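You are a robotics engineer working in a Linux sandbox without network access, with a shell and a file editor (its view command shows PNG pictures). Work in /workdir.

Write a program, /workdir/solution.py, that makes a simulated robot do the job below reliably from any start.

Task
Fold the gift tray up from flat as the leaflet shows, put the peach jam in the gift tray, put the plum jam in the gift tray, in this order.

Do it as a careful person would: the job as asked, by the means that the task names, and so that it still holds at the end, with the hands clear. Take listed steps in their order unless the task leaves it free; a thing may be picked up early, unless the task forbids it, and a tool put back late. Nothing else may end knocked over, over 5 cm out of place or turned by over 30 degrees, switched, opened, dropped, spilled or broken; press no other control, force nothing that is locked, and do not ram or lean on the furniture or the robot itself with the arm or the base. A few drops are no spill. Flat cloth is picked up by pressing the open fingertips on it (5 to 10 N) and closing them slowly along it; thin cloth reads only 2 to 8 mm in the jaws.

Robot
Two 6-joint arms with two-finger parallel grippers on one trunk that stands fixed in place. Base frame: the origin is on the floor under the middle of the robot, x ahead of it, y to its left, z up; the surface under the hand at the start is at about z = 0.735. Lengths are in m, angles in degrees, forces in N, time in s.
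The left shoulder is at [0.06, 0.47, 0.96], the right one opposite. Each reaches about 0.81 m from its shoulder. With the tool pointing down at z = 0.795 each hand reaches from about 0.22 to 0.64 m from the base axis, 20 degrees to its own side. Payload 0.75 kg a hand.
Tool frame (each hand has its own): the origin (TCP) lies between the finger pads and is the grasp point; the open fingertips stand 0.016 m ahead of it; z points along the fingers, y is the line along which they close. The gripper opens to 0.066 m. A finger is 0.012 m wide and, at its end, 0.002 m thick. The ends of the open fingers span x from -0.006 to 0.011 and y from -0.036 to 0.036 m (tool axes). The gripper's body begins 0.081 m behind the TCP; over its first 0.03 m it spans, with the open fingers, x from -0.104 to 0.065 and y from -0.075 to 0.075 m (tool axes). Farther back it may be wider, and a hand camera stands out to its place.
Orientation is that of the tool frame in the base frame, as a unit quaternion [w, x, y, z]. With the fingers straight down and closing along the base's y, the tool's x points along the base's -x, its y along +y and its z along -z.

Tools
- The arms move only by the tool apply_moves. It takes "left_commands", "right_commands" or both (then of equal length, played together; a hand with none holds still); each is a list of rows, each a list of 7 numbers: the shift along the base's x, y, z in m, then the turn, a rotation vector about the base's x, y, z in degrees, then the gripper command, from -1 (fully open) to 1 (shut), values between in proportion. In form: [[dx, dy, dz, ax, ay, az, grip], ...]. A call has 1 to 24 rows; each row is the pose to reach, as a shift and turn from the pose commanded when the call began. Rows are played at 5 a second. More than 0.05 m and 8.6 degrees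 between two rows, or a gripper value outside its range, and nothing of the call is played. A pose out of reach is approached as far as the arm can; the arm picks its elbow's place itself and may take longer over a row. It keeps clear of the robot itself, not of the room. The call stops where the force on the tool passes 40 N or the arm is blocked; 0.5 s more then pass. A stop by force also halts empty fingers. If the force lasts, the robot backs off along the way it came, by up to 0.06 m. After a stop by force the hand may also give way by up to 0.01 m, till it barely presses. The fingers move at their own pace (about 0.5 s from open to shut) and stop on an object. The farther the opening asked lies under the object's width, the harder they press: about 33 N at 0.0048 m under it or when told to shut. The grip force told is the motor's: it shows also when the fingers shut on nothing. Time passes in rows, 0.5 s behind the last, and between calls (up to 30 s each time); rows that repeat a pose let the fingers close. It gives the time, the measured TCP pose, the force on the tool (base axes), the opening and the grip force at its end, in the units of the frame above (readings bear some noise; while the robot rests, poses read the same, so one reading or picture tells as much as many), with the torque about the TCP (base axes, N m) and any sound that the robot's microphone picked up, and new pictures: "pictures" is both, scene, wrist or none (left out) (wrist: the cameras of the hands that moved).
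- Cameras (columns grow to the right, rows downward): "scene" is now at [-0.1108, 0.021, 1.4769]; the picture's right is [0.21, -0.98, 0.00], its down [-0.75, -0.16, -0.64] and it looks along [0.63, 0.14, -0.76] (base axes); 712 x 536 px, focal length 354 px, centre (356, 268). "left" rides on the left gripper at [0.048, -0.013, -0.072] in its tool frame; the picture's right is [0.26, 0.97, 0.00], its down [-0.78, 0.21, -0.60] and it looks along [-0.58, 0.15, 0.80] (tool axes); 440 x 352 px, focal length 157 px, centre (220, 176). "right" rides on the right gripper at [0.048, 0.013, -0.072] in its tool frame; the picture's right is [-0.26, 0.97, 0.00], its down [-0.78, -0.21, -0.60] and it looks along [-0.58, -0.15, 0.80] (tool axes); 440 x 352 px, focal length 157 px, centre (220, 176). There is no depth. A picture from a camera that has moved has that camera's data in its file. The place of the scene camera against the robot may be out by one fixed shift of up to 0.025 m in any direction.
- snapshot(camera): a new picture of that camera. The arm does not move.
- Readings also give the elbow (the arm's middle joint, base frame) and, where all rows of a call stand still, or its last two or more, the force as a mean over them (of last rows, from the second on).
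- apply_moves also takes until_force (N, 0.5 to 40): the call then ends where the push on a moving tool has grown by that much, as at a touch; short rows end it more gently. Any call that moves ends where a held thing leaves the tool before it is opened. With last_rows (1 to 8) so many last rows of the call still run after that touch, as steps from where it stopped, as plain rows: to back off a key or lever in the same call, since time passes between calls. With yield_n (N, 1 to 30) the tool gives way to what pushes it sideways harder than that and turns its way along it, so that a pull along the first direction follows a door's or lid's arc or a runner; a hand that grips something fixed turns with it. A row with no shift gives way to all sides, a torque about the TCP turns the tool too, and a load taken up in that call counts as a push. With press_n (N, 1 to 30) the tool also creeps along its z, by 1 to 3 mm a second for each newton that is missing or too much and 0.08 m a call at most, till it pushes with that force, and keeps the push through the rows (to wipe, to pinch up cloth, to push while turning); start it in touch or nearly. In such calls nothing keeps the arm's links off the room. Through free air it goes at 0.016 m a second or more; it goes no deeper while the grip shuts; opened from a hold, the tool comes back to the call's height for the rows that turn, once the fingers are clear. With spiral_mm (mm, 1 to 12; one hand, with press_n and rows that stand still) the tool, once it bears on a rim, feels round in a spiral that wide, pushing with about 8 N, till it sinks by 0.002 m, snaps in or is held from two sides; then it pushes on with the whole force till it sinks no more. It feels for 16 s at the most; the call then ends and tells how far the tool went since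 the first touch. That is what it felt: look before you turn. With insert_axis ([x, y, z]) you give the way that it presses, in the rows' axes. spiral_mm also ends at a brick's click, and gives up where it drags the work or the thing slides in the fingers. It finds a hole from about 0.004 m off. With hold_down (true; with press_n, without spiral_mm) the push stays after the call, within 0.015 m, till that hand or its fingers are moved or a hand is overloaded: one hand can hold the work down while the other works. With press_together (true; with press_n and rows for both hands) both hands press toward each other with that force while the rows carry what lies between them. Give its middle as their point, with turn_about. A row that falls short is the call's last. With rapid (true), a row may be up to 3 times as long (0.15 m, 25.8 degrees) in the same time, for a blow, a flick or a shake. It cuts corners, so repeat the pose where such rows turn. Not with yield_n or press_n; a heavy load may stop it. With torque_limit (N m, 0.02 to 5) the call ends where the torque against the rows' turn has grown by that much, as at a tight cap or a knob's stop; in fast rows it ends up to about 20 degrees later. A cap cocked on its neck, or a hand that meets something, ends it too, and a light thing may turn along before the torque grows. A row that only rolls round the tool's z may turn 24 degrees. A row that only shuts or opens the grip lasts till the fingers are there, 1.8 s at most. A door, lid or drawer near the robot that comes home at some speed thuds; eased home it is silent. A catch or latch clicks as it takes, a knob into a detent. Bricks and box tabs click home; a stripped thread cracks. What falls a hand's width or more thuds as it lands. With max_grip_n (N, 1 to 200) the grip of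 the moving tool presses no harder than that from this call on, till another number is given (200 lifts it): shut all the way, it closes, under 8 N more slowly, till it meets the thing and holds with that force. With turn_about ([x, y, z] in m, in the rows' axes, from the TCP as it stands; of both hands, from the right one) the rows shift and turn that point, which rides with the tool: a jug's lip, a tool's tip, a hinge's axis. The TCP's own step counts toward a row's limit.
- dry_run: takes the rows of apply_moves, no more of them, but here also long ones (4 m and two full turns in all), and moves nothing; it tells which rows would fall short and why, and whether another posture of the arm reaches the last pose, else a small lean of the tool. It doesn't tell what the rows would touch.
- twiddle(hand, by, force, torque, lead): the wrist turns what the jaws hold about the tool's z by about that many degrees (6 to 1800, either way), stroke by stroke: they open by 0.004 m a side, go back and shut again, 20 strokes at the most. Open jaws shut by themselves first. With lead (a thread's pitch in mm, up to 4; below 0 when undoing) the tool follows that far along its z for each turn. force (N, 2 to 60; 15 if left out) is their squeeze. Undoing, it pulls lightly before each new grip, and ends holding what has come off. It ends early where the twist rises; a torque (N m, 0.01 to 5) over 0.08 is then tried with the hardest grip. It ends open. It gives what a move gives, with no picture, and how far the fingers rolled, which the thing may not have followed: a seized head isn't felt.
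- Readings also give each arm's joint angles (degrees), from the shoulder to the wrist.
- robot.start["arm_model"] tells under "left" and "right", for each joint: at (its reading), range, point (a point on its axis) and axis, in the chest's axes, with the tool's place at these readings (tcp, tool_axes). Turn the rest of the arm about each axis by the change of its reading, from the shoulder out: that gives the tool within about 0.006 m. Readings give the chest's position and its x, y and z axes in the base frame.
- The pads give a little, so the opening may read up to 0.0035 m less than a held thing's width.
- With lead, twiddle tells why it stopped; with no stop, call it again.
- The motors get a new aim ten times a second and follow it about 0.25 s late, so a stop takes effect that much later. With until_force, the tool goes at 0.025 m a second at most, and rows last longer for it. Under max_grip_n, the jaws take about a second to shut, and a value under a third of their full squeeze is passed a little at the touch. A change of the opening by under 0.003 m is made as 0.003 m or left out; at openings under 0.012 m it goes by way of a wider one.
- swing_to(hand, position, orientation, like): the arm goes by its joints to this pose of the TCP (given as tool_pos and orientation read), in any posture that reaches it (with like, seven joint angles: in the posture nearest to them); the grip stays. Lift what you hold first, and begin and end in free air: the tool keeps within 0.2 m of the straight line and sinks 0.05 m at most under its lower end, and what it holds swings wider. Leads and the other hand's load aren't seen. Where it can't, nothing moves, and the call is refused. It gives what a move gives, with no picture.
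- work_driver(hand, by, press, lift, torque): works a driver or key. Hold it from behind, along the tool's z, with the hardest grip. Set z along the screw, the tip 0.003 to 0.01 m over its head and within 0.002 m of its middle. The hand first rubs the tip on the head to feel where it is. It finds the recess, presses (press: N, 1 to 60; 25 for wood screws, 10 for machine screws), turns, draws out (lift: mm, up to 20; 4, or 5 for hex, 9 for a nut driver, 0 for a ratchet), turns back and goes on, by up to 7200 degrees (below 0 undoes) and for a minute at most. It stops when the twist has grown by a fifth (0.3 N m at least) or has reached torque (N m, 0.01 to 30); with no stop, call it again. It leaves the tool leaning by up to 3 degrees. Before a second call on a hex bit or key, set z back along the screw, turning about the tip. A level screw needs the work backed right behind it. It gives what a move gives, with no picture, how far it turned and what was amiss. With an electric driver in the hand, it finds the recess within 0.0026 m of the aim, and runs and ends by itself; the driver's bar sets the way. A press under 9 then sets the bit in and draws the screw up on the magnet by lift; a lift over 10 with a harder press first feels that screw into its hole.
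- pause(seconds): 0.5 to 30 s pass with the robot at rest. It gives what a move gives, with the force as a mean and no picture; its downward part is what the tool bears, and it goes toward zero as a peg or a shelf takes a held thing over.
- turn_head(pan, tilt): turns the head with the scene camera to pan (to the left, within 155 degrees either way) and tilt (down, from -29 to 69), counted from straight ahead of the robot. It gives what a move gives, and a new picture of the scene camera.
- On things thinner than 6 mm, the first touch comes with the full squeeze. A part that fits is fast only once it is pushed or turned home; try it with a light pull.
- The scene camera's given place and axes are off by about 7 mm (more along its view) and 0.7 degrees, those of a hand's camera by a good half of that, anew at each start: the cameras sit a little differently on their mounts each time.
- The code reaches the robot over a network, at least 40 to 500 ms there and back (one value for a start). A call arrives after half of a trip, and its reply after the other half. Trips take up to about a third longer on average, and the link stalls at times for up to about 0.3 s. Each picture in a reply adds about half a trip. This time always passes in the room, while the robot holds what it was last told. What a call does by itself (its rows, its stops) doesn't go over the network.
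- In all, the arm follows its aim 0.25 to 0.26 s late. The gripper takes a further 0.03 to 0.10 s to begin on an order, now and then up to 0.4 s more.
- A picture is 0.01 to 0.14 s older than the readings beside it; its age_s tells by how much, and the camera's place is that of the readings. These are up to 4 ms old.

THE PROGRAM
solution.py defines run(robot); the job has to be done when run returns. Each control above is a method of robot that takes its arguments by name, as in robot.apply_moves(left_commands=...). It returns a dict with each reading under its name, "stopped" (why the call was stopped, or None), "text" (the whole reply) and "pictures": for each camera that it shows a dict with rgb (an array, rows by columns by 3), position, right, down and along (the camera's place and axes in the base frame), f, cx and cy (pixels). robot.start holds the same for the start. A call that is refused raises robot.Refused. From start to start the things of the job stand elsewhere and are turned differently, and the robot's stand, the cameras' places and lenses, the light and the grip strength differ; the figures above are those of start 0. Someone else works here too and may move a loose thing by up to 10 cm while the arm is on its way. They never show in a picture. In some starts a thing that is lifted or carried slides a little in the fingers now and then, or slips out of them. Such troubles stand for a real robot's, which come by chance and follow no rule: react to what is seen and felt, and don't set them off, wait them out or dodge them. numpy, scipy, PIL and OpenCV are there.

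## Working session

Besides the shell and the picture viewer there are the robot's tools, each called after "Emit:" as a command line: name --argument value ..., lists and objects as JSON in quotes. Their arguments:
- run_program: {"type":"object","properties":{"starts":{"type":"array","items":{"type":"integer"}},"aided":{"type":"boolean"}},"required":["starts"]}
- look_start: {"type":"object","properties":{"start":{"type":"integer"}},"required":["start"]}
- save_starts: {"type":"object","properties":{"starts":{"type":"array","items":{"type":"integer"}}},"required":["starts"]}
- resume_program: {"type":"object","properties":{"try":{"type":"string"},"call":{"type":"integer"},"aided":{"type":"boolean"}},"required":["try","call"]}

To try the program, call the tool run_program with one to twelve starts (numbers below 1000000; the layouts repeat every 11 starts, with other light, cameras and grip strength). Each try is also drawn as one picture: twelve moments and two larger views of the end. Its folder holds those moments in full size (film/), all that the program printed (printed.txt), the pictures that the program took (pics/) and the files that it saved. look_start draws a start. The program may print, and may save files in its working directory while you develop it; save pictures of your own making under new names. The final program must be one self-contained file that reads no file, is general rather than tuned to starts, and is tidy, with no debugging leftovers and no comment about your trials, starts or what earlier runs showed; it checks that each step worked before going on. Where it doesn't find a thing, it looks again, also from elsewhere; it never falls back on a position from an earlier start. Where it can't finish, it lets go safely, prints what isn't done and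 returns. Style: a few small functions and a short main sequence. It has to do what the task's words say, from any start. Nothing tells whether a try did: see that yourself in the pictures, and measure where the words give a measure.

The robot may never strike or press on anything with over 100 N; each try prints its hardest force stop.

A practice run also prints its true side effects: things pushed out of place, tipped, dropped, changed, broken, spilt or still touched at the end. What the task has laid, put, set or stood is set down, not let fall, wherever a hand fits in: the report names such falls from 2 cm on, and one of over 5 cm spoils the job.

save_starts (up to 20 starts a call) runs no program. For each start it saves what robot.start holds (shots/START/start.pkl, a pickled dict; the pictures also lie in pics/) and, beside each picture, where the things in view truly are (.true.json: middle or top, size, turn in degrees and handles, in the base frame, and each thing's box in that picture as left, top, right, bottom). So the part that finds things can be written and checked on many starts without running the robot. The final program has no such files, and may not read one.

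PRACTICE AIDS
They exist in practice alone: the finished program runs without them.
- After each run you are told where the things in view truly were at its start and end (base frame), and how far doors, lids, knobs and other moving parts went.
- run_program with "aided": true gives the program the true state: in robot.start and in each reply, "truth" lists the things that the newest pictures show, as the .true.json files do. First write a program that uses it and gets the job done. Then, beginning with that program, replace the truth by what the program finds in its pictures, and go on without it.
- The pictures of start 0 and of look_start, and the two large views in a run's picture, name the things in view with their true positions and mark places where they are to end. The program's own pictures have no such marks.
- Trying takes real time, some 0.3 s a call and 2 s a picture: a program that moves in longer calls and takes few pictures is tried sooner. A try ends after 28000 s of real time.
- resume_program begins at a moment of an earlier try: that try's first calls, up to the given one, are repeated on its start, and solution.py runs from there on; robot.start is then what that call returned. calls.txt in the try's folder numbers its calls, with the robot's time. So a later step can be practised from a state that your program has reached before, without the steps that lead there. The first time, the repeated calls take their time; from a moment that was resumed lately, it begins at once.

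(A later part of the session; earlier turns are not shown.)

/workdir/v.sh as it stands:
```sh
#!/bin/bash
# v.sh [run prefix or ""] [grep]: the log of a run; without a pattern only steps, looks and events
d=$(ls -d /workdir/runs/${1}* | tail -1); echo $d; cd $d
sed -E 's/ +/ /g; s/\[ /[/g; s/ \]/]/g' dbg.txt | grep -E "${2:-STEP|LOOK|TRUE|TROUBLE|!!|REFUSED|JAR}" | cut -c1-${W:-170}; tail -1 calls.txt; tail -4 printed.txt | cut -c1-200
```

```bash
cd /workdir; cat src/b_tray.py
```

```text
# ---------------------------------------------------------------- the tray's shape

def mirrored(*half):
    return np.array(half + tuple((x, -y) for x, y in half[::-1]), float)


# The panels' outlines: the first number runs away from the crease, the second along it.
CARD = 0.003
FLOOR = mirrored((-93.2, 56.5), (93.2, 56.5))
LONG_WALL = mirrored((0, 90), (53.5, 90))
EAR_SHAPE = np.array([(0, 3), (47, 4), (52, 7), (52, 36), (27, 50), (0, 51.5)])
END_FLAP = mirrored((0, 58.5), (53.2, 58.5)), mirrored((0, 54.3), (6.7, 54.3)), mirrored((0, 54.2), (51, 51.6))
SLOT = np.array([(84.3, 18), (84.3, 42), (88.9, 42), (88.9, 18)])

# What is estimated: the tray's x, y and heading, its creases' angles, and what is amiss with each camera's pose.
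# Walls are named by their side across the tray, ends by their side along it, ears by both.
POSE = [0, 1, 2]
WALL = {1: 3, -1: 4}
EAR = {(1, 1): 5, (1, -1): 6, (-1, 1): 7, (-1, -1): 8}
END = {1: [9, 10, 11], -1: [12, 13, 14]}
CAMERA = {"left": slice(15, 21), "right": slice(21, 27), "scene": slice(27, 33)}

PRIED, RAISED, STANDING = 20, 35, 62
FLAP_RAISED, FLAP_LOCKED = (49, 20, 2), (90, 86, 93)
WALL_GUESSES, EAR_GUESSES = range(0, 101, 5), range(-20, 101, 10)
FLAP_GUESSES = ((0, 0, 0), (12, 5, 2), (25, 10, 0), (37, 15, 0), FLAP_RAISED, (52, 40, 15), (52, 55, 30), (55, 58, 55),
                (65, 65, 45), (75, 80, 50), FLAP_LOCKED)


def bent(away, normal, angle):
    c, s = cos_sin(angle)
    return c * away + s * normal, c * normal - s * away


def panels(state):
    """For each panel: origin, axis away from its crease, axis along it, inner normal and outline."""
    along, across, middle = heading(state[2]), heading(state[2] + 90), vec(state[0], state[1], TABLE + CARD / 2)
    found = [(middle, along, across, UP, FLOOR)]
    for side in WALL:
        origin = middle + side * across * 0.0565
        away, normal = bent(side * across, UP, state[WALL[side]])
        found.append((origin, away, along, normal, LONG_WALL))
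        for end in END:
            ear_away, ear_normal = bent(end * along, normal, state[EAR[end, side]])
            found.append((origin + end * along * 0.09, ear_away, away, ear_normal, EAR_SHAPE))
    for end in END:
        origin, away, normal = middle + end * along * 0.0932, end * along, UP
        for crease, outline in zip(END[end], END_FLAP):
            away, normal = bent(away, normal, state[crease])
            found.append((origin, away, across, normal, outline))
            origin = origin + away * outline[1, 0] / 1000
    return found


def edge_samples():
    """Points on the panels' edges: panel, place (2), direction of the edge (2), outward normal (2), on a slot."""
    loops = [(k, panel[4], False) for k, panel in enumerate(panels(np.zeros(15)))]
    loops += [(0, SLOT * corner, True) for corner in EAR]
    samples = []
    for panel, outline, slot in loops:
        for p, q in zip(outline, np.roll(outline, -1, 0)):
            tangent = (q - p) / norm(q - p)
            normal = vec(tangent[1], -tangent[0])
            normal *= np.sign(normal @ (p - outline.mean(0))) * (-1 if slot else 1)
            if not slot or norm(q - p) > 6:
                samples += [(panel, *(p + s * tangent), *tangent, *normal, slot) for s in np.arange(2.5, norm(q - p) - 2, 4)]
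    return np.array(samples)


EDGES = edge_samples()


def panel_frames(state):
    return np.array([panel[:4] for panel in panels(state)])


def on_card(frames, samples, face, shift=0):
    """The samples' places in the base frame, on the given face of the card."""
    frame, xy = frames[samples[:, 0].astype(int)], samples[:, 1:3] + shift
    return frame[:, 0] + (xy[:, :1] * frame[:, 1] + xy[:, 1:] * frame[:, 2]) / 1000 + face[:, None] * frame[:, 3] * CARD / 2


# ---------------------------------------------------------------- cameras

def project(camera, points):
    ray = points - camera["position"]
    depth = np.maximum(ray @ camera["along"], 0.01)
    flat = np.stack([ray @ camera["right"], ray @ camera["down"]], -1) / depth[..., None]
    return camera["f"] * flat + vec(camera["cx"], camera["cy"]) - 0.5


def pixel_grid(view):
    return np.moveaxis(np.indices(view["rgb"].shape[:2])[::-1], 0, -1)


def back_project(camera, pixels, z):
    flat = (pixels + 0.5 - vec(camera["cx"], camera["cy"])) / camera["f"]
    ray = flat[..., :1] * camera["right"] + flat[..., 1:] * camera["down"] + camera["along"]
    return camera["position"] + ray * (z - camera["position"][2]) / np.minimum(ray[..., 2:], -1e-3)


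def displaced(camera, change, about=None):
    """The camera shifted by change[:3] and turned by change[3:]."""
    turn, about = turned(change[3:]), camera["position"] if about is None else about
    return dict(camera, position=about + change[:3] + turn @ (camera["position"] - about),
                **{axis: turn @ camera[axis] for axis in ("right", "down", "along")})


def corrected(view, estimate):
    change = estimate[CAMERA[view["name"]]]
    if view["name"] == "scene":
        return displaced(view, change)
    change = view["jacobian"] @ change
    return displaced(view, np.r_[np.radians(change[:3]), change[3:]], view["tcp"])


def sample(image, pixels):
    return ndimage.map_coordinates(image, [pixels[..., 1], pixels[..., 0]], order=1, mode="nearest")


FINGER = np.array([(0.0109, 0.0403, 0.001), (0.008, 0.033, 0.016), (-0.002, 0.033, 0.016), (-0.0048, 0.033, 0.001)])


def finger_edges(camera):
    """Pixels on the outline of the open fingertips, and its normals there."""
    pixels, normals = [], []
    for side in (1, -1):
        corners = project(camera, FINGER * [1, side, 1])
        for a, b in zip(corners, corners[1:]):
            normal = vec(b[1] - a[1], a[0] - b[0]) / norm(b - a)
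            pixels += [a + t * (b - a) for t in np.linspace(0.2, 0.8, 7)]
            normals += [normal * np.sign(normal @ (a - corners.mean(0)))] * 7
    return np.array(pixels), np.array(normals)


def find_mount(picture, arm):
    """How a hand camera truly sits in the tool frame, told from the dark open fingertips in its picture."""
    place, axes = arm.read_pose()
    camera = dict(picture, position=(picture["position"] - place) @ axes,
                  **{axis: picture[axis] @ axes for axis in ("right", "down", "along")})
    light = cv2.GaussianBlur(picture["rgb"].max(2).astype("f4"), (0, 0), 0.7)
    capped = np.minimum(cv2.GaussianBlur(light, (0, 0), 1.0), 110)
    shifts = np.mgrid[-16:16.1:1.5, -16:16.1:1.5].reshape(2, -1).T / 1000
    depth, guesses = (FINGER.mean(0) * [1, 0, 1] - camera["position"]) @ camera["along"], []
    for ahead in np.arange(-0.018, 0.0181, 0.003):
        pixels, normals = finger_edges(displaced(camera, np.r_[ahead * camera["along"], 0, 0, 0]))
        pixels = pixels - (shifts * camera["f"] / (depth - ahead))[:, None]
        score = (sample(capped, pixels + 2.5 * normals) - 2 * sample(capped, pixels - 2.5 * normals)).mean(1)
        right, down = shifts[score.argmax()]
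        guesses.append((score.max(), *(ahead * camera["along"] + right * camera["right"] + down * camera["down"]), 0, 0, 0))
    mount = np.array(max(guesses)[1:])
    for reach in (4, 3, 2):
        (pixels, normals), along = finger_edges(displaced(camera, mount)), np.arange(-reach - 1, reach + 1.01, 0.5)
        rise = np.maximum(np.gradient(sample(light, pixels[:, None] + along[:, None] * normals[:, None]), axis=1), 0)
        rise = np.where(rise > 0.5 * rise.max(1, keepdims=True), rise, 0) ** 2
        seen = pixels + normals * (rise @ along / (rise.sum(1) + 1e-9))[:, None]
        mount = least_squares(
            lambda m: np.r_[((finger_edges(displaced(camera, m))[0] - seen) * normals).sum(1), m[:3] / 0.005, m[3:] / 0.4],
            mount, loss="soft_l1", f_scale=0.7, x_scale=[0.001] * 3 + [0.5] * 3).x
    return mount


# ---------------------------------------------------------------- seeing the tray

def colour_maps(rgb):
    """Maps that tell the red card from the rest; `vote` is 1 on card, -1 off it, and 0 where it is too dark to tell."""
    red, green, blue = np.moveaxis(cv2.GaussianBlur(rgb.astype("f4"), (0, 0), 0.6), 2, 0)
    ratio = (red - green) / (red + green + 8)
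    vote = ((ratio > 0.36) & (red > 45)).astype("f4") - ((ratio < 0.3) & (red > 55))
    return dict(redness=red - 1.9 * green + 0.45 * blue, ratio=ratio, red=red, vote=vote)


def fill(mask, camera, corners):
    """Draw the part of a convex polygon that lies before the camera."""
    depth = (corners - camera["position"]) @ camera["along"] - 0.015
    if depth.min() < 0:
        kept = []
        for p, q, d, e in zip(corners, np.roll(corners, -1, 0), depth, np.roll(depth, -1)):
            kept += [p] * int(d >= 0) + ([p + (q - p) * d / (d - e)] if d * e < 0 else [])
        corners = np.array(kept)
    if len(corners):
        cv2.fillConvexPoly(mask, np.round(project(camera, corners) * 16).astype("i4"), 1, shift=4)


def silhouettes(views, estimate):
    faces = [origin + (outline[:, :1] * away + outline[:, 1:] * along) / 1000
             for origin, away, along, _, outline in panels(estimate)]
    for view in views:
        camera, mask = corrected(view, estimate), np.zeros(view["vote"].shape, "u1")
        for corners in faces:
            fill(mask, camera, corners)
        yield view, mask.view(bool)


def overlap(views, estimate):
    """Roughly how many cm2 of the modelled tray look like card, less those that do not."""
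    return sum(view["vote"][mask].sum() * view["pixel_area"] for view, mask in silhouettes(views, estimate))


def agreement(views, estimate):
    """The share of the modelled tray that looks like card, of all that is lit."""
    votes = np.concatenate([view["vote"][mask] * view["pixel_area"] for view, mask in silhouettes(views, estimate)])
    return votes.clip(0).sum() / (abs(votes).sum() + 1e-9)


def hidden(camera, state, points, own):
    """Whether the rays to these points meet another panel than their own."""
    rays, met = points - camera["position"], np.zeros(len(points), bool)
    for k, (origin, away, along, normal, outline) in enumerate(panels(state)):
        origin = origin + normal * CARD / 2 * np.sign((camera["position"] - origin) @ normal)
        t = (origin - camera["position"]) @ normal / (rays @ normal + 1e-12)
        hit, edge = 1000 * (camera["position"] + t[:, None] * rays - origin), np.roll(outline, -1, 0) - outline
        inside = (edge[:, 0] * ((hit @ along)[:, None] - outline[:, 1])
                  - edge[:, 1] * ((hit @ away)[:, None] - outline[:, 0])) / norm(edge, axis=1)
        met |= ((inside > -0.3).all(1) | (inside < 0.3).all(1)) & (t > 0) & (own != k)
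    return met


def outline_points(camera, state, reach):
    """The edge samples that lie on the tray's outline in a picture, with their face, pixel and outward normal."""
    frames = panel_frames(state)
    frame = frames[EDGES[:, 0].astype(int)]
    face = np.sign(((camera["position"] - frame[:, 0]) * frame[:, 3]).sum(1))
    points = on_card(frames, EDGES, face)
    pixels = project(camera, points)
    tangent, outward = (project(camera, on_card(frames, EDGES, face, EDGES[:, k:k + 2])) - pixels for k in (3, 5))
    normals = tangent[:, ::-1] * [1, -1] / (norm(tangent, axis=1, keepdims=True) + 1e-9)
    scale = (normals * outward).sum(1)
    shown = ((pixels > 3) & (pixels < np.array(camera["red"].shape[::-1]) - 4)).all(1)
    shown &= (points - camera["position"]) @ camera["along"] > 0.02
    shown &= np.where(EDGES[:, 7], (abs(scale) > 0.55) & (reach < 4), abs(scale) > 0.08)
    for gap in (1, 3, 6):
        shown &= ~hidden(camera, state, on_card(frames, EDGES, face, gap * EDGES[:, 5:7]), EDGES[:, 0])
    return EDGES[shown], face[shown], pixels[shown], (normals * np.sign(scale)[:, None])[shown]


def match_edges(camera, state, reach):
    """Pair the outline's points with where the card's edge is seen, up to `reach` pixels along their normals."""
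    samples, face, pixels, normals = outline_points(camera, state, reach)
    along = np.arange(-reach - 2.5, reach + 2.51, 0.5)
    lines = pixels[:, None] + along[:, None] * normals[:, None]
    redness, ratio, red = (sample(camera[k], lines) for k in ("redness", "ratio", "red"))
    card, other, at = (ratio > 0.36) & (red > 45), (ratio < 0.3) & (red > 55), np.arange(5, len(along) - 5)
    edge = card[:, at - 3] & card[:, at - 5] & ~card[:, at + 3] & (other[:, at + 3] | other[:, at + 5] | (samples[:, 7:] > 0))
    score = edge * (redness[:, at - 1] - redness[:, at + 1]) / (1 + (along[at] / reach) ** 2)
    found, near = score.max(1) > 8, at[score.argmax(1)][:, None] + np.arange(-3, 4)
    fall = np.maximum(np.take_along_axis(redness, near - 1, 1) - np.take_along_axis(redness, near + 1, 1), 0) ** 2
    offset = (fall * along[near]).sum(1) / (fall.sum(1) + 1e-9)
    return samples[found], face[found], (pixels + offset[:, None] * normals)[found], normals[found]


def climb(score, start, steps):
    """Pattern search for a higher score, along the entries that have a step."""
    best, moves = score(start), np.diag(steps)[steps > 0]
    for scale in (1, 0.5, 0.25):
        for _ in range(8):
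            before = best
            for move in np.r_[moves, -moves] * scale:
                if (value := score(start + move)) > best:
                    start, best = start + move, value
            if best == before:
                break
    return start


class Belief:
    """A Gaussian estimate of the tray, of the joints' offsets and of the scene camera's error."""

    FINE = np.r_[0.003, 0.003, 1.5, [4] * 12, [1.5] * 12, [np.inf] * 6]
    NUDGE = np.r_[1e-4, 1e-4, [0.05] * 13, [0.02] * 12, [1e-4] * 3, [0.02] * 3]

    def __init__(self):
        self.mean = np.zeros(33)
        self.cov = np.diag(np.r_[0.1, 0.1, 30, [0.3] * 12, [0.5, 0.6, 0.6, 2.5, 2.5, 3.5] * 2, [0.012] * 3, [0.7] * 3] ** 2)
        self.unsure = {}

    def loosen(self, entries, spread):
        entries = np.r_[entries]
        self.cov[entries, entries] += np.square(spread)

    def expect(self, entries, values, spread, others=()):
        """These entries have changed: likely to `values`, else to one of `others`."""
        self.mean[entries] = values
        self.loosen(entries, spread)
        if len(others):
            self.unsure[tuple(np.r_[entries])] = others

    def doubt_creases(self):
        for group, guesses in (WALL, WALL_GUESSES), (EAR, EAR_GUESSES), (END, FLAP_GUESSES):
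            for entries in group.values():
                self.expect(entries, self.mean[entries], 5, guesses)

    def rough_fit(self, views):
        """Bring what is uncertain near enough for the edges to be matched, by the silhouette alone."""
        start, spread = self.mean.copy(), np.sqrt(np.diag(self.cov))
        for entries, others in self.unsure.items():
            guesses = np.tile(start, (len(others) + 1, 1))
            guesses[1:, entries] = np.reshape(others, (len(others), -1))
            start = max(guesses, key=lambda guess: overlap(views, guess) - 3 * (guess != start).any())
        steps = np.where(spread > self.FINE, np.minimum(spread, 4 * self.FINE), 0)
        return start, climb(lambda x: overlap(views, x) - 0.3 * np.square((x - start) / spread).sum(), start, steps)

    def fine_fit(self, views, prior, estimate):
        """Robust Gauss-Newton fit of the model's outline to the card's edges."""
        weight = np.linalg.inv(self.cov)
        free = np.r_[(slice(15), *(CAMERA[view["name"]] for view in views))]
        for widest in (10, 6, 4, 3, 2.5):
            reaches = [max(2.5, widest * (0.4 if view["name"] == "scene" else 1)) for view in views]
            pairs = [match_edges(corrected(view, estimate), estimate, reach) for view, reach in zip(views, reaches)]
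            reach = np.repeat(reaches, [len(pair[0]) for pair in pairs])

            def misses(x):
                frames = panel_frames(x)
                return np.concatenate([((project(corrected(view, x), on_card(frames, samples, face)) - seen) * normals).sum(1)
                                       for view, (samples, face, seen, normals) in zip(views, pairs)])

            miss, slope, step = misses(estimate), np.zeros((len(reach), 33)), np.zeros(33)
            for k in free:
                slope[:, k] = (misses(estimate + np.diag(self.NUDGE)[k]) - miss) / self.NUDGE[k]
            for strictness in (1.5, 2.5, 4, 4):
                trust = 1 / (1 + ((miss + slope @ step) * strictness / reach) ** 2) / np.maximum(reach / 2, 1.5) ** 2
                information = slope.T * trust @ slope + weight
                step = -np.linalg.solve(information, slope.T * trust @ miss + weight @ (estimate - prior))
            estimate = estimate + step
        return estimate, np.linalg.inv(information), int((abs(misses(estimate)) < 1).sum())

    def update(self, views):
        """Take in the views, if the tray shows in them about as believed."""
        mean, cov, points = self.fine_fit(views, *self.rough_fit(views))
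        if points < 40 or agreement(views, mean) < 0.88:
            return False
        self.mean, self.cov, self.unsure = mean, cov, {}
        return True

    def search(self, view):
        """Look for the tray anywhere on the table before the robot."""
        places = back_project(corrected(view, self.mean), pixel_grid(view), TABLE)
        near = (places[..., 0] > 0.15) & (places[..., 0] < 0.85) & (abs(places[..., 1]) < 0.55)
        labels = ndimage.label(ndimage.binary_closing((view["vote"] > 0) & near))[0]
        card = labels == 1 + np.bincount(labels.ravel(), minlength=2)[1:].argmax()
        if card.sum() * view["pixel_area"] < 80:
            return False
        guesses = [np.r_[places[card].mean(0)[:2], self.mean[2] + turn, self.mean[3:]] for turn in range(-90, 90, 15)]
        guesses = [climb(lambda x: overlap([view], x), guess, np.r_[0.02, 0.02, 6, np.zeros(30)])
                   for guess in sorted(guesses, key=lambda x: -overlap([view], x))[:3]]
        self.expect(POSE, max(guesses, key=lambda x: overlap([view], x))[POSE], (0.02, 0.02, 5))
        return self.update([view])
```

```bash
cd /workdir; cat src/e_jar.py src/f_main.py src/z_dev.py
```

```text
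# ---------------------------------------------------------------- the jars

JAR_RADIUS, JAR_HEIGHT, BOARD = 0.025, 0.071, 0.012
GRIP_DEPTH = 0.032                     # how far under the lid's top the fingertips go
SPOTS = {"peach": 38, "plum": -38}     # mm along the tray


def jar_maps(view):
    """Where a picture shows gold lid, either jam, white label or the dark robot, judged against the table's colour."""
    logs = np.log(cv2.GaussianBlur(view["rgb"].astype("f4"), (0, 0), 0.7) + 6)
    places = back_project(view, pixel_grid(view), TABLE)
    wood = (abs(places[..., :2] - (0.45, 0.05)) < (0.22, 0.35)).all(-1) & (view["vote"] < 0)
    if wood.sum() < 200:
        raise Trouble("the table is not in view")
    red, green, blue = np.moveaxis(logs - np.median(logs[wood], 0), 2, 0)
    warm, yellow = red - green, green - blue
    lid = (0.35 * yellow - warm > 0.095) & (yellow > -0.2) & (green > -1.5)
    return dict(lid=lid, peach=(warm > 0.07) & (warm < 0.65) & (yellow > 0.22) & (green > -1.3) & ~lid,
                plum=(warm > 0.03) & (warm + yellow < -0.12) & (green < -0.6),
                label=(warm < -0.08) & (yellow < -0.2) & (green > -0.6), dark=red < -1.3)


def jar_mask(view, top, upper, lower, radius=JAR_RADIUS):
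    """The pixels of a standing jar between two depths under its top."""
    ring = np.array([top + radius * heading(angle) for angle in range(0, 360, 15)])
    points, mask = np.r_[ring - upper * UP, ring - lower * UP], np.zeros(view["vote"].shape, "u1")
    if ((points - view["position"]) @ view["along"]).min() > 0.01:
        cv2.fillConvexPoly(mask, cv2.convexHull(np.round(project(view, points) * 16).astype("i4")), 1, shift=4)
    return mask.view(bool)


def spot_jar(view, kind, rise=0):
    """The middle of the lid of that standing jar in a picture, or None; its height is fitted in steps of `rise`."""
    maps = jar_maps(view)
    lid_vote = np.where(maps["lid"], 1, np.where(maps["dark"], 0, -1))
    body_vote = np.where(maps[kind] | maps["label"], 1, np.where(maps["dark"] | maps["lid"], 0, -1))

    def parts(top):
        return jar_mask(view, top, 0, 0), jar_mask(view, top, 0.012, 0.05) & ~jar_mask(view, top, 0, 0.012)

    def score(top):
        lid, body = parts(top)
        return lid_vote[lid].sum() + 0.5 * body_vote[body].sum()

    labels, count = ndimage.label(ndimage.binary_opening(maps["lid"]))
    found = []
    for middle in ndimage.center_of_mass(labels > 0, labels, range(1, count + 1)):
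        top = back_project(view, np.array(middle[::-1]), TABLE + BOARD / 2 + JAR_HEIGHT)
        if (abs(top[:2] - (0.47, 0.05)) < (0.28, 0.45)).all() and maps["lid"][parts(top)[0]].sum() > 0.3 * parts(top)[0].sum() > 0:
            top = climb(score, top, vec(0.004, 0.004, 0))
            if rise:
                ray = (top - view["position"]) / (top - view["position"])[2]
                frame = np.c_[np.eye(3)[:, :2], ray]
                top = top + frame @ climb(lambda x: score(top + frame @ x), np.zeros(3), vec(0.002, 0.002, rise))
            lid, body = parts(top)
            own, other = (maps[name][body].sum() for name in sorted(SPOTS, key=kind.__ne__))
            if maps["lid"][lid].mean() > 0.55 and own > max(other, 0.04 * body.sum()):
                found.append((maps["lid"][lid].mean() + own / body.sum(), *top))
    return np.array(max(found)[1:]) if found else None


def jar_aim(arm, top, above=0):
    """The fingers round a jar, tilted away from the shoulder to reach far."""
    outward = bearing(top - arm.shoulder)
    return Aim(top + 0.004 * heading(outward) - GRIP_DEPTH * UP, hand_axes(outward, outward, 20), OPEN).raised(above)


def find_jar(cell, kind):
    """Look for a jar with the scene camera, and failing that with the hand's camera from above."""
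    arm = cell.left
    cell.park()
    for pose in HEAD_POSES:
        cell.turn_head(pose)
        if (top := spot_jar(corrected(cell.view(), cell.belief.mean), kind)) is not None:
            return top
    for place in (0.45, 0.3), (0.4, 0.1), (0.55, 0.2):
        arm.travel(jar_aim(arm, vec(*place, TABLE + 0.23)))
        if (top := spot_jar(corrected(cell.view(arm), cell.belief.mean), kind)) is not None:
            return top
    raise Trouble(f"the {kind} jam is not to be seen")


def in_tray(cell, top):
    x, y, yaw = cell.belief.mean[POSE]
    return (abs((top - vec(x, y, 0)) @ turned(UP * yaw))[:2] < (0.07, 0.04)).all()


def pick_jar(cell, kind, top):
    arm = cell.left
    for _ in range(4):
        arm.travel(jar_aim(arm, top, 65).by(-0.02 * heading(bearing(top - arm.shoulder))))
        before, top = top, spot_jar(corrected(cell.view(arm), cell.belief.mean), kind, 0.004)
        if top is None:
            raise Trouble(f"the {kind} jam is gone")
        if norm(top - before) < 0.015:
            break
    arm.fly(jar_aim(arm, top, 50), jar_aim(arm, top))
    arm.move(*[arm.aim.opened(SHUT)] * 3, max_grip_n=200)
    if not holds_jar(arm):
        raise Trouble(f"the {kind} jam was missed")


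def holds_jar(arm):
    return arm.aim.jaws == SHUT and arm.width() > 35


def set_down(arm, aim):
    """Lower the held jar till it stands, and let go of it."""
    aim = aim.opened(SHUT)
    arm.move(aim.raised(15), carrying=True)
    arm.move(aim, aim.raised(-2).leaning(0), aim.raised(-2).leaning(3), step=0.005, carrying=True)
    arm.move(*[arm.aim.opened(64)] * 3)
    arm.move(aim.raised(20).opened(64), aim.raised(70).opened(64))


def pack_jar(cell, kind):
    arm = cell.left
    cell.find_tray()
    top = find_jar(cell, kind)
    if not in_tray(cell, top):
        pick_jar(cell, kind, top)
        grip = arm.aim

        def spot(above):
            x, y, yaw = cell.belief.mean[POSE]
            return jar_aim(arm, vec(x, y, TABLE + CARD + JAR_HEIGHT) + SPOTS[kind] / 1000 * heading(yaw), above).opened(SHUT)

        try:
            arm.travel(spot(72), height=0.135, carrying=True)
            cell.look(arm, past=arm.aim.tip + GRIP_DEPTH * UP)
            arm.move(spot(70), carrying=True)
            set_down(arm, spot(0))
        finally:
            if holds_jar(arm):
                arm.travel(grip.raised(40), height=0.135, carrying=True)
                set_down(arm, grip)
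        cell.find_tray()
        if not in_tray(cell, find_jar(cell, kind)):
            raise Trouble(f"the {kind} jam is not in the tray")


# ---------------------------------------------------------------- the job

def attempt(cell, task, *arguments):
    """Do a task, beginning anew with the hands clear after any trouble."""
    for _ in range(6):
        try:
            task(cell, *arguments)
            return True
        except Trouble as trouble:
            print("Beginning anew:", trouble)
            with suppress(Trouble):
                cell.let_go()
    return False


def run(robot):
    cell = Cell(robot)
    for arm in cell.arms:
        arm.swing(arm.row_for(arm.parked(), arm.row._replace(joints=arm.posture(arm.parked()))))
    job = [("fold the gift tray", fold_tray),
           ("put the peach jam in the tray", pack_jar, "peach"),
           ("put the plum jam in the tray", pack_jar, "plum")]
    while job and attempt(cell, *job[0][1:]):
        job.pop(0)
    with suppress(Trouble):
        cell.park()
    print("Not done: " + "; ".join(step[0] for step in job) if job else "All done.")


# ======================= DEV ONLY =======================
import pickle as _pk, time as _time, sys as _sys
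from PIL import Image as _Im
np.set_printoptions(precision=3, suppress=True, linewidth=200)
_N = [0]; _T = {}; _OFF = [np.zeros(3)]
_NAMES = ['back wall','front wall','right back ear','right front ear','left back ear','left front ear','right outer wall','right wall top','right inner wall','left outer wall','left wall top','left inner wall']
_SHORT = 'w+ w- e++ e+- e-+ e-- o+ t+ i+ o- t- i-'.split()
def _log(*a):
    with open('dbg.txt', 'a') as f: print(*a, file=f)
def _truth(cell):
    g = _T.get('gift tray')
    if not g: return None
    yaw = g['yaw']; a = np.array([_T.get('gift tray ' + n, {}).get('now', 0) for n in _NAMES], float)
    if abs(wrap(yaw - cell.belief.mean[2])) > 90: a = a[[1,0,5,4,3,2,9,10,11,6,7,8]]; yaw += 180
    return np.r_[g['centre'][:2], cell.belief.mean[2] + wrap(yaw - cell.belief.mean[2]), a]
def _fmt(s):
    if s is None: return ''
    return '(%.0f %.0f %.0f) ' % (s[0]*1000, s[1]*1000, s[2]) + ' '.join('%s%.0f' % (n + ':', a) for n, a in zip(_SHORT, s[3:15]) if abs(a) > 1.5)
def _dump(cell):
    d = {k: v for k, v in cell.__dict__.items() if k not in ('robot', 'now', 'left', 'right', 'arms', 'belief')}
    arms = [dict({k: v for k, v in a.__dict__.items() if k not in ('cell', 'chain', 'row')}, row=(tuple(a.row.aim),) + tuple(a.row[1:]), chain=a.chain.__dict__) for a in cell.arms]
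    _pk.dump((d, cell.belief.__dict__, arms, _T), open('state%03d.pkl' % _N[0], 'wb'))
def _load(robot, path):
    d, b, arms, T = _pk.load(open(path, 'rb')); _N[0] = int(path[-7:-4]); _T.update(T)
    cell = Cell.__new__(Cell); cell.__dict__.update(d); cell.robot, cell.now = robot, robot.start
    cell.belief = Belief(); cell.belief.__dict__.update(b); out = []
    for a in arms:
        arm = Arm.__new__(Arm); arm.__dict__.update(a); arm.cell = cell; arm.chain = Chain.__new__(Chain); arm.chain.__dict__.update(a['chain'])
        arm.row = Row(Aim(*a['row'][0]), *a['row'][1:]); out.append(arm)
    cell.left, cell.right = cell.arms = tuple(out)
    return cell
_call0 = Cell.call; _HEARD = []
def _call(cell, name, **k):
    _dump(cell)
    try: r = _call0(cell, name, **k)
    except Trouble as t: _log('REFUSED', name, t); raise
    _N[0] += 1
    for t in r.get('truth') or []: _T[t['name']] = t
    extra = [l[:160] for l in r['text'].split('\n') if name in ('apply_moves', 'swing_to', 'pause') and not l.startswith(('left_', 'right_', 'clock', 'chest', 'head pan', 'left joints', 'right joints', 'stops so far'))]
    if extra: _log('  #%d !!' % _N[0], *extra)
    return r
Cell.call = _call
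_play0 = Cell.play
def _play(cell, aims, *a, **k):
    try: _play0(cell, aims, *a, **k)
    finally:
        f = _sys._getframe(1)
        while f.f_code.co_name in ('move', 'fly', 'travel', 'wrapped'): f = f.f_back
        m = cell.belief.mean; Y = turned(UP * m[2]).T
        for arm in aims:
            tip = arm.aim_of(arm.read_joints() + arm.offsets, 0).tip
            _log('  #%d %s %s' % (_N[0], arm.name[0], f.f_code.co_name), np.round(1000 * Y @ (arm.aim.tip - vec(m[0], m[1], TABLE))).astype(int), 'd', np.round(1000 * Y @ (tip - arm.aim.tip)).astype(int),
                 'F%.0f' % norm(arm.read('wrist_force')), 'w%.1f' % arm.width(), '|', _fmt(_truth(cell)))
Cell.play = _play
def _overlay(view, est, name):
    cam = corrected(view, est); im = cv2.resize(view['rgb'], None, fx=2, fy=2, interpolation=cv2.INTER_CUBIC)
    for o, a, b, n, shape in panels(est):
        P = o + (shape[:, :1] * a + shape[:, 1:] * b) / 1000
        if ((P - cam['position']) @ cam['along']).min() > 0.012: cv2.polylines(im, [np.round(((project(cam, P) + .5) * 2 - .5) * 16).astype('i4')], True, (0, 255, 255), 1, cv2.LINE_AA, 4)
    _Im.fromarray(im).save(name, quality=85)
_fine0 = Belief.fine_fit; _CELL = []
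def _fine(b, views, prior, est):
    t0 = _time.time(); mean, cov, pts = _fine0(b, views, prior, est); cell = _CELL[0]
    _pk.dump((dict(b.__dict__), [{k: v for k, v in w.items() if k not in ('redness', 'ratio', 'red', 'vote')} for w in views], _truth(cell)), open('look%03d.pkl' % _N[0], 'wb'))
    _log(' LOOK #%d %s pts %d agr %.2f' % (_N[0], ''.join(v['name'][0] for v in views), pts, agreement(views, mean)), _fmt(mean), np.round(mean[18:21], 1), np.round(mean[24:27], 1))
    _log(' TRUE', _fmt(_truth(cell)))
    for v in views: _overlay(v, mean, 'o%03d_%s.jpg' % (_N[0], v['name']))
    return mean, cov, pts
Belief.fine_fit = _fine
_init0 = Cell.__init__
def _init(cell, robot):
    _init0(cell, robot); _CELL[:] = [cell]
    for t in robot.start.get('truth') or []: _T[t['name']] = t
Cell.__init__ = _init
def _trace(name):
    f = globals()[name]
    def wrapped(*a, **k):
        _log('STEP #%d' % _N[0], name, *[x.name if isinstance(x, Arm) else x for x in a[1:] if isinstance(x, (Arm, str, int))])
        try: return f(*a, **k)
        except Trouble as t: _log('TROUBLE #%d' % _N[0], name, t); raise
    globals()[name] = wrapped
for _n in 'shove_blank carry_tray fold_wall fold_ears fold_end fold_tray pack_jar'.split():
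    if _n in globals(): _trace(_n)
def _resume(robot, path):
    cell = _load(robot, path); _CELL[:] = [cell]; return cell
_spot0 = spot_jar
def spot_jar(view, kind, rise=0):
    t = _spot0(view, kind, rise); g = _T.get(kind + ' jam', {})
    _Im.fromarray(view['rgb']).save('j%03d_%s.png' % (_N[0], view['name']))
    _log(' JAR #%d' % _N[0], kind, view['name'], None if t is None else np.round(t * 1000).astype(int), 'true', g.get('centre'), 'tilt', g.get('tilt'))
    return t
```

```bash
cd /workdir; W=230 ./v.sh 071_start2 | head -70
```

```text
/workdir/runs/071_start2
STEP #2 fold_tray
 LOOK #4 s pts 272 agr 0.94 (434 -134 35) [0. 0. 0.] [0. 0. 0.]
 TRUE (418 -121 35) 
STEP #4 shove_blank
 LOOK #9 slr pts 593 agr 0.98 (419 -122 35) [-0.3 -0.1 -2.1] [-0. 0.5 -0.5]
 TRUE (418 -121 35) 
 LOOK #17 slr pts 400 agr 0.95 (417 -65 1) [-0.1 -0. -2.3] [-0. 0.4 -0.2]
 TRUE (416 -63 1) 
STEP #17 fold_wall right
 LOOK #22 srl pts 541 agr 0.94 (416 -63 1) [0.4 0.4 -2.8] [-0.1 0.3 0.2]
 TRUE (416 -63 1) 
 LOOK #37 sr pts 332 agr 0.96 (420 -62 2) w-:7 [0.4 0.4 -2.8] [-0.1 0.2 0.2]
 TRUE (419 -62 2) w-:8
 LOOK #51 sr pts 325 agr 0.95 (421 -62 2) w-:36 [0.4 0.4 -2.8] [-0.1 0.1 0.1]
 TRUE (420 -62 2) w-:36
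 LOOK #59 slr pts 530 agr 0.90 (421 -61 3) w-:88 e+-:-19 e--:-18 [0.4 0.3 -2.8] [0. 0.3 -0.2]
 TRUE (420 -62 3) w-:87 e+-:-18 e--:-18
STEP #59 fold_wall left
 LOOK #64 slr pts 508 agr 0.96 (420 -62 2) w-:88 e+-:-18 e--:-18 [0.2 0.5 -2.9] [-0. 0.3 0.1]
 TRUE (420 -62 3) w-:87 e+-:-18 e--:-18
 #71 !! stopped in row 4 (right hand): the force on the tool passed its limit at 40 N (the readings are from after the stop); the commanded pose is now the measured one
TROUBLE #72 fold_wall stopped in row 4 (right hand): the force on the tool passed its limit at 40 N (the readings are from after the stop); the commanded pose is now the measured one
TROUBLE #72 fold_tray stopped in row 4 (right hand): the force on the tool passed its limit at 40 N (the readings are from after the stop); the commanded pose is now the measured one
STEP #74 fold_tray
 LOOK #77 s pts 206 agr 0.95 (423 -64 2) w-:88 e+-:-18 e--:-18 [0.2 0.5 -2.9] [-0. 0.3 0.1]
 TRUE (421 -64 3) w-:77 e+-:-18 e--:-18
STEP #77 fold_wall left
 LOOK #82 slr pts 404 agr 0.97 (420 -64 2) w-:88 e+-:-19 e--:-19 [-0.5 0.1 -2.7] [0.1 0.3 0.1]
 TRUE (421 -64 3) w-:77 e+-:-18 e--:-18
 LOOK #94 sl pts 277 agr 0.94 (423 -75 4) w-:88 e+-:-19 e--:-19 [-0.7 -0.4 -2.4] [0.1 0.3 0.1]
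 TRUE (422 -76 4) w-:77 e+-:-18 e--:-18
 LOOK #104 sl pts 285 agr 0.93 (426 -89 4) w-:88 e+-:-19 e--:-19 [-0.6 -0.4 -2.2] [0.1 0.3 0.1]
 TRUE (425 -89 4) w-:77 e+-:-18 e--:-18
 LOOK #114 sl pts 280 agr 0.94 (426 -89 4) w-:88 e+-:-19 e--:-19 [-0.7 -0.4 -2.2] [0.1 0.3 0.1]
 TRUE (425 -89 4) w-:77 e+-:-18 e--:-18
 LOOK #124 sl pts 278 agr 0.94 (427 -101 2) w+:3 w-:88 e+-:-19 e--:-19 [-0.6 -0.4 -2.2] [0.1 0.3 0.1]
 TRUE (427 -102 3) w-:77 e+-:-18 e--:-18
 LOOK #134 sl pts 278 agr 0.93 (427 -101 2) w-:87 e+-:-19 e--:-19 [-0.6 -0.3 -2.3] [0.1 0.3 0.1]
 TRUE (427 -101 3) w-:77 e+-:-18 e--:-18
TROUBLE #134 fold_wall a long wall stays down
TROUBLE #134 fold_tray a long wall stays down
STEP #136 fold_tray
 LOOK #139 s pts 216 agr 0.95 (426 -101 2) w-:87 e+-:-19 e--:-19 [-0.6 -0.3 -2.3] [0.1 0.3 0.1]
 TRUE (427 -101 3) w-:77 e+-:-18 e--:-18
STEP #139 carry_tray
 LOOK #143 sr pts 268 agr 0.98 (427 -101 2) w-:87 e+-:-19 e--:-19 [-0.6 -0.3 -2.3] [-0.2 0.5 0.3]
 TRUE (427 -101 3) w-:77 e+-:-18 e--:-18
TROUBLE #145 carry_tray the wall was missed
TROUBLE #145 fold_tray the wall was missed
STEP #146 fold_tray
 LOOK #148 s pts 268 agr 0.93 (426 -100 2) w-:87 e+-:-19 e--:-19 [-0.6 -0.3 -2.3] [-0.2 0.5 0.3]
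 TRUE (426 -101 3) w-:88 e+-:-18 e--:-18
STEP #148 carry_tray
 LOOK #152 sr pts 348 agr 0.96 (427 -100 2) w+:-2 w-:87 e+-:-19 e--:-19 [-0.6 -0.3 -2.4] [-0.3 0.5 0.4]
 TRUE (426 -101 3) w-:88 e+-:-18 e--:-18
 LOOK #159 sr pts 340 agr 0.96 (419 -68 0) w+:-2 w-:87 e+-:-19 e--:-19 [-0.6 -0.3 -2.4] [-0.3 0.4 0.5]
 TRUE (418 -69 1) w-:87 e+-:-18 e--:-18
STEP #159 fold_wall left
 LOOK #164 slr pts 499 agr 0.97 (418 -69 0) w-:87 e+-:-19 e--:-19 [0. 0.6 -2.7] [-0.2 0.5 0.4]
 TRUE (418 -69 1) w-:87 e+-:-18 e--:-18
 LOOK #176 sl pts 258 agr 0.93 (422 -83 -0) w-:87 e+-:-19 e--:-19 [-0.3 0.5 -2.3] [-0.3 0.5 0.4]
 TRUE (421 -84 0) w-:78 e+-:-18 e--:-18
 LOOK #186 sl pts 275 agr 0.93 (424 -92 -2) w-:87 e+-:-19 e--:-19 [-0.7 0.2 -2.] [-0.2 0.5 0.4]
 TRUE (422 -94 -1) w-:78 e+-:-18 e--:-18
 LOOK #196 sl pts 284 agr 0.92 (424 -98 -3) w-:87 e+-:-19 e--:-19 [-1. -0. -1.8] [-0.2 0.5 0.4]
 TRUE (422 -99 -2) w-:78 e+-:-18 e--:-18
 LOOK #206 sl pts 281 agr 0.93 (424 -103 -4) w-:87 e+-:-19 e--:-19 [-1.1 0. -1.7] [-0.2 0.5 0.4]
 TRUE (422 -104 -4) w-:78 e+-:-18 e--:-18
 LOOK #216 sl pts 288 agr 0.94 (423 -103 -4) w-:87 e+-:-19 e--:-19 [-1.2 0. -1.6] [-0.2 0.5 0.4]
```

```bash
cd /workdir; W=200 ./v.sh 071_start2 "." | sed -n 1,135p
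```

```text
/workdir/runs/071_start2
STEP #2 fold_tray
 LOOK #4 s pts 272 agr 0.94 (434 -134 35) [0. 0. 0.] [0. 0. 0.]
 TRUE (418 -121 35) 
STEP #4 shove_blank
 #5 l approach [158 70 80] d [0 -1 0] F5 w66.0 | (418 -121 35) 
 #6 r approach [-158 -70 80] d [2 -1 2] F5 w66.0 | (418 -121 35) 
 LOOK #9 slr pts 593 agr 0.98 (419 -122 35) [-0.3 -0.1 -2.1] [-0. 0.5 -0.5]
 TRUE (418 -121 35) 
 #10 l shove_blank [88 101 2] d [1 -4 3] F8 w0.0 | (418 -121 35) 
 #10 r shove_blank [-90 -195 2] d [0 0 -1] F11 w0.0 | (418 -121 35) 
 #11 l shove_blank [156 50 2] d [0 0 6] F22 w0.0 | (417 -65 1) 
 #11 r shove_blank [-156 -50 2] d [4 -4 -1] F13 w0.0 | (417 -65 1) 
 #12 l shove_blank [163 56 80] d [-1 1 9] F5 w0.0 | (416 -63 1) 
 #12 r shove_blank [-163 -56 80] d [0 0 -6] F8 w0.0 | (416 -63 1) 
 LOOK #17 slr pts 400 agr 0.95 (417 -65 1) [-0.1 -0. -2.3] [-0. 0.4 -0.2]
 TRUE (416 -63 1) 
STEP #17 fold_wall right
 #18 r approach [-15 -96 81] d [1 0 -1] F5 w60.0 | (416 -63 1) 
 #19 l approach [-15 8 90] d [-3 2 1] F5 w0.0 | (416 -63 1) 
 LOOK #22 srl pts 541 agr 0.94 (416 -63 1) [0.4 0.4 -2.8] [-0.1 0.3 0.2]
 TRUE (416 -63 1) 
 #23 l fold_wall [-15 8 19] d [-2 1 0] F5 w0.0 | (416 -63 1) 
 #24 l fold_wall [-15 8 4] d [0 -1 2] F28 w0.0 | (418 -65 1) 
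 #25 r pry_wall [-15 -87 31] d [-1 0 0] F6 w60.0 | (418 -65 1) 
 #26 r pry_wall [-15 -87 16] d [-1 -1 -2] F4 w60.0 | (418 -65 1) 
 #27 r pry_wall [-15 -87 8] d [-2 -1 -1] F16 w60.0 | (418 -65 1) 
 #28 r pry_wall [-15 -87 8] d [-1 -4 -3] F20 w49.0 | (418 -65 1) 
 #29 r pry_wall [-15 -86 7] d [-1 -4 -2] F29 w41.4 | (418 -65 1) 
 #30 r pry_wall [-15 -82 27] d [1 -9 -9] F20 w34.7 | (419 -63 2) w-:15
 #31 r pry_wall [-15 -81 31] d [2 -8 -7] F20 w34.8 | (419 -63 2) w-:22
 #32 r pry_wall [-15 -78 35] d [1 13 7] F6 w19.0 | (419 -62 2) w-:8
 #33 r pry_wall [-15 -63 51] d [-2 12 3] F7 w0.0 | (419 -62 2) w-:8
 #34 r pry_wall [-15 -103 61] d [2 3 0] F13 w66.0 | (419 -62 2) w-:8
 #35 r pry_wall [-15 -107 75] d [2 2 0] F14 w60.0 | (419 -62 2) w-:8
 LOOK #37 sr pts 332 agr 0.96 (420 -62 2) w-:7 [0.4 0.4 -2.8] [-0.1 0.2 0.2]
 TRUE (419 -62 2) w-:8
 #38 r pry_wall [-15 -88 35] d [-1 2 -1] F5 w60.0 | (419 -62 2) w-:8
 #39 r pry_wall [-15 -88 20] d [-1 2 -1] F5 w60.0 | (419 -62 2) w-:8
 #40 r pry_wall [-15 -88 12] d [-2 1 -1] F14 w59.8 | (419 -62 2) w-:8
 #41 r pry_wall [-15 -88 12] d [0 -9 -8] F13 w20.6 | (419 -62 2) w-:8
 #42 r pry_wall [-15 -100 6] d [-1 3 -1] F12 w19.1 | (420 -62 2) w-:8
 #43 r pry_wall [-15 -96 26] d [0 5 3] F10 w6.9 | (420 -62 2) w-:40
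 #44 r pry_wall [-15 -95 29] d [0 5 2] F10 w6.3 | (420 -62 2) w-:43
 #45 r pry_wall [-15 -92 34] d [0 5 -1] F11 w5.8 | (420 -62 2) w-:48
 #46 r pry_wall [-15 -78 49] d [-1 4 -4] F14 w2.7 | (420 -62 2) w-:69
 #47 r pry_wall [-15 -78 49] d [-1 6 -3] F14 w2.6 | (420 -62 2) w-:70
 #48 r pry_wall [-15 -118 59] d [0 0 0] F14 w66.0 | (420 -62 2) w-:36
 #49 r pry_wall [-15 -107 75] d [0 -1 -2] F8 w60.0 | (420 -62 2) w-:36
 LOOK #51 sr pts 325 agr 0.95 (421 -62 2) w-:36 [0.4 0.4 -2.8] [-0.1 0.1 0.1]
 TRUE (420 -62 2) w-:36
 #52 r overfold_wall [25 -114 16] d [2 1 2] F11 w0.0 | (420 -62 2) w-:36
 #53 r overfold_wall [25 -18 18] d [4 -7 7] F30 w0.0 | (420 -62 3) w-:144 e+-:-18 e--:-18
 #55 r overfold_wall [25 -116 80] d [1 -1 2] F14 w0.0 | (420 -61 3) w-:87 e+-:-18 e--:-18
 #56 l fold_wall [-19 7 89] d [1 1 1] F6 w0.0 | (420 -62 3) w-:87 e+-:-18 e--:-18
 LOOK #59 slr pts 530 agr 0.90 (421 -61 3) w-:88 e+-:-19 e--:-18 [0.4 0.3 -2.8] [0. 0.3 -0.2]
 TRUE (420 -62 3) w-:87 e+-:-18 e--:-18
STEP #59 fold_wall left
 #60 l approach [-15 96 81] d [1 -1 -1] F5 w60.2 | (420 -62 3) w-:87 e+-:-18 e--:-18
 #61 r approach [-15 -8 90] d [1 2 3] F7 w0.0 | (420 -62 3) w-:87 e+-:-18 e--:-18
 LOOK #64 slr pts 508 agr 0.96 (420 -62 2) w-:88 e+-:-18 e--:-18 [0.2 0.5 -2.9] [-0. 0.3 0.1]
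 TRUE (420 -62 3) w-:87 e+-:-18 e--:-18
 #65 r fold_wall [-15 -8 19] d [-2 -1 0] F4 w0.0 | (420 -62 3) w-:87 e+-:-18 e--:-18
 #66 r fold_wall [-15 -8 4] d [-2 0 0] F20 w0.0 | (420 -62 3) w-:77 e+-:-18 e--:-18
 #67 l pry_wall [-15 87 31] d [0 -1 1] F5 w60.2 | (420 -62 3) w-:77 e+-:-18 e--:-18
 #68 l pry_wall [-15 87 16] d [-1 0 -1] F5 w60.2 | (420 -62 3) w-:77 e+-:-18 e--:-18
 #69 l pry_wall [-15 87 8] d [-1 1 0] F14 w60.2 | (420 -62 3) w-:77 e+-:-18 e--:-18
 #70 l pry_wall [-15 87 8] d [0 5 -2] F18 w45.5 | (420 -62 3) w-:77 e+-:-18 e--:-18
 #71 !! stopped in row 4 (right hand): the force on the tool passed its limit at 40 N (the readings are from after the stop); the commanded pose is now the measured one
 #72 l pry_wall [-15 90 6] d [1 3 -1] F13 w28.2 | (421 -64 2) w-:77 e+-:-18 e--:-18
TROUBLE #72 fold_wall stopped in row 4 (right hand): the force on the tool passed its limit at 40 N (the readings are from after the stop); the commanded pose is now the measured one
TROUBLE #72 fold_tray stopped in row 4 (right hand): the force on the tool passed its limit at 40 N (the readings are from after the stop); the commanded pose is now the measured one
 #73 l let_go [-15 98 85] d [0 2 1] F7 w48.3 | (421 -64 3) w-:77 e+-:-18 e--:-18
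 #74 r let_go [-15 -23 82] d [11 13 31] F7 w0.0 | (421 -64 3) w-:77 e+-:-18 e--:-18
STEP #74 fold_tray
 #75 l park [-40 484 245] d [-1 3 -3] F10 w66.0 | (421 -64 3) w-:77 e+-:-18 e--:-18
 #76 r park [-75 -355 245] d [7 13 26] F6 w66.0 | (421 -64 3) w-:77 e+-:-18 e--:-18
 LOOK #77 s pts 206 agr 0.95 (423 -64 2) w-:88 e+-:-18 e--:-18 [0.2 0.5 -2.9] [-0. 0.3 0.1]
 TRUE (421 -64 3) w-:77 e+-:-18 e--:-18
STEP #77 fold_wall left
 #78 l approach [-15 96 81] d [-3 1 1] F5 w60.0 | (421 -64 3) w-:77 e+-:-18 e--:-18
 #79 r approach [-15 -8 90] d [11 14 31] F6 w0.0 | (421 -64 3) w-:77 e+-:-18 e--:-18
 LOOK #82 slr pts 404 agr 0.97 (420 -64 2) w-:88 e+-:-19 e--:-19 [-0.5 0.1 -2.7] [0.1 0.3 0.1]
 TRUE (421 -64 3) w-:77 e+-:-18 e--:-18
 #83 r fold_wall [-15 -8 19] d [10 12 27] F6 w0.0 | (421 -64 3) w-:77 e+-:-18 e--:-18
 #84 r fold_wall [-15 -8 4] d [-1 0 4] F5 w0.0 | (421 -64 3) w-:77 e+-:-18 e--:-18
 #85 l pry_wall [-15 87 31] d [-1 2 -3] F7 w60.0 | (421 -64 3) w-:77 e+-:-18 e--:-18
 #86 l pry_wall [-15 87 16] d [-1 1 -1] F5 w60.0 | (421 -64 3) w-:77 e+-:-18 e--:-18
 #87 l pry_wall [-15 87 8] d [-2 3 -4] F22 w60.4 | (421 -64 3) w-:77 e+-:-18 e--:-18
 #88 l pry_wall [-15 87 8] d [-2 4 -4] F20 w54.9 | (421 -64 3) w-:77 e+-:-18 e--:-18
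 #89 l pry_wall [-15 83 8] d [-3 -10 -1] F6 w34.0 | (422 -76 4) w-:77 e+-:-18 e--:-18
 #90 l pry_wall [-15 79 28] d [-1 -15 11] F7 w0.0 | (422 -76 4) w-:77 e+-:-18 e--:-18
 #91 l pry_wall [-15 119 38] d [1 -5 4] F17 w65.9 | (422 -76 4) w-:77 e+-:-18 e--:-18
 #92 l pry_wall [-15 107 75] d [2 -4 5] F15 w60.0 | (422 -76 4) w-:77 e+-:-18 e--:-18
 LOOK #94 sl pts 277 agr 0.94 (423 -75 4) w-:88 e+-:-19 e--:-19 [-0.7 -0.4 -2.4] [0.1 0.3 0.1]
 TRUE (422 -76 4) w-:77 e+-:-18 e--:-18
 #95 l pry_wall [-15 87 31] d [-1 1 -5] F14 w60.0 | (422 -76 4) w-:77 e+-:-18 e--:-18
 #96 l pry_wall [-15 87 16] d [1 0 1] F4 w60.0 | (422 -76 4) w-:77 e+-:-18 e--:-18
 #97 l pry_wall [-15 87 8] d [-1 1 -4] F11 w59.7 | (422 -76 4) w-:77 e+-:-18 e--:-18
 #98 l pry_wall [-15 87 8] d [1 6 -8] F11 w30.1 | (423 -77 4) w-:77 e+-:-18 e--:-18
 #99 l pry_wall [-15 95 5] d [2 -4 -5] F9 w17.8 | (424 -84 4) w-:77 e+-:-18 e--:-18
 #100 l pry_wall [-15 91 25] d [-1 -15 10] F7 w0.0 | (426 -90 4) w-:77 e+-:-18 e--:-18
 #101 l pry_wall [-15 131 35] d [1 -2 3] F16 w66.0 | (425 -90 4) w-:77 e+-:-18 e--:-18
 #102 l pry_wall [-15 107 75] d [2 0 0] F8 w60.0 | (425 -89 4) w-:77 e+-:-18 e--:-18
 LOOK #104 sl pts 285 agr 0.93 (426 -89 4) w-:88 e+-:-19 e--:-19 [-0.6 -0.4 -2.2] [0.1 0.3 0.1]
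 TRUE (425 -89 4) w-:77 e+-:-18 e--:-18
 #105 l pry_wall [-15 87 31] d [-3 2 -5] F13 w60.0 | (425 -89 4) w-:77 e+-:-18 e--:-18
 #106 l pry_wall [-15 87 16] d [-2 0 -2] F9 w60.0 | (425 -89 4) w-:77 e+-:-18 e--:-18
 #107 l pry_wall [-15 87 8] d [0 -2 5] F10 w60.0 | (425 -89 4) w-:77 e+-:-18 e--:-18
 #108 l pry_wall [-15 87 8] d [1 -2 4] F10 w0.0 | (425 -90 4) w-:77 e+-:-18 e--:-18
 #109 l pry_wall [-15 110 2] d [-5 -16 -2] F19 w0.0 | (425 -89 4) w-:77 e+-:-18 e--:-18
 #110 l pry_wall [-15 106 22] d [-1 -15 11] F6 w0.0 | (425 -89 4) w-:77 e+-:-18 e--:-18
 #111 l pry_wall [-15 146 32] d [0 -2 1] F16 w66.0 | (425 -89 4) w-:77 e+-:-18 e--:-18
 #112 l pry_wall [-15 107 75] d [1 -2 5] F10 w60.0 | (425 -89 4) w-:77 e+-:-18 e--:-18
 LOOK #114 sl pts 280 agr 0.94 (426 -89 4) w-:88 e+-:-19 e--:-19 [-0.7 -0.4 -2.2] [0.1 0.3 0.1]
 TRUE (425 -89 4) w-:77 e+-:-18 e--:-18
 #115 l pry_wall [-15 87 31] d [-2 2 -1] F8 w60.0 | (425 -89 4) w-:77 e+-:-18 e--:-18
 #116 l pry_wall [-15 87 16] d [-3 3 -3] F16 w60.0 | (425 -89 4) w-:77 e+-:-18 e--:-18
 #117 l pry_wall [-15 87 8] d [-3 3 -4] F21 w60.4 | (425 -89 4) w-:77 e+-:-18 e--:-18
 #118 l pry_wall [-15 87 8] d [-1 6 -8] F14 w32.3 | (425 -90 4) w-:77 e+-:-18 e--:-18
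 #119 l pry_wall [-15 94 5] d [1 -3 -5] F4 w21.0 | (427 -96 3) w-:77 e+-:-18 e--:-18
 #120 l pry_wall [-15 90 25] d [-1 -15 10] F5 w0.0 | (427 -102 3) w-:77 e+-:-18 e--:-18
 #121 l pry_wall [-15 130 35] d [2 -4 0] F17 w65.7 | (427 -102 3) w-:77 e+-:-18 e--:-18
 #122 l pry_wall [-15 107 75] d [2 -2 2] F12 w59.7 | (427 -102 3) w-:77 e+-:-18 e--:-18
 LOOK #124 sl pts 278 agr 0.94 (427 -101 2) w+:3 w-:88 e+-:-19 e--:-19 [-0.6 -0.4 -2.2] [0.1 0.3 0.1]
 TRUE (427 -102 3) w-:77 e+-:-18 e--:-18
 #125 l pry_wall [-15 87 31] d [1 1 -3] F13 w59.7 | (427 -102 3) w-:77 e+-:-18 e--:-18
 #126 l pry_wall [-15 87 16] d [2 -2 1] F4 w59.7 | (427 -102 3) w-:77 e+-:-18 e--:-18
 #127 l pry_wall [-15 87 8] d [3 -4 8] F11 w59.7 | (427 -102 3) w-:77 e+-:-18 e--:-18
 #128 l pry_wall [-15 87 8] d [3 -3 8] F13 w0.0 | (427 -102 3) w-:77 e+-:-18 e--:-18
 #129 l pry_wall [-15 110 2] d [-2 -19 9] F21 w0.0 | (427 -102 3) w-:77 e+-:-18 e--:-18
 #130 l pry_wall [-15 106 22] d [-1 -14 10] F6 w0.0 | (427 -102 3) w-:77 e+-:-18 e--:-18
 #131 l pry_wall [-15 146 32] d [1 0 -2] F18 w66.0 | (427 -102 3) w-:77 e+-:-18 e--:-18
 #132 l pry_wall [-15 107 75] d [2 2 0] F6 w60.0 | (427 -101 3) w-:77 e+-:-18 e--:-18
 LOOK #134 sl pts 278 agr 0.93 (427 -101 2) w-:87 e+-:-19 e--:-19 [-0.6 -0.3 -2.3] [0.1 0.3 0.1]
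```

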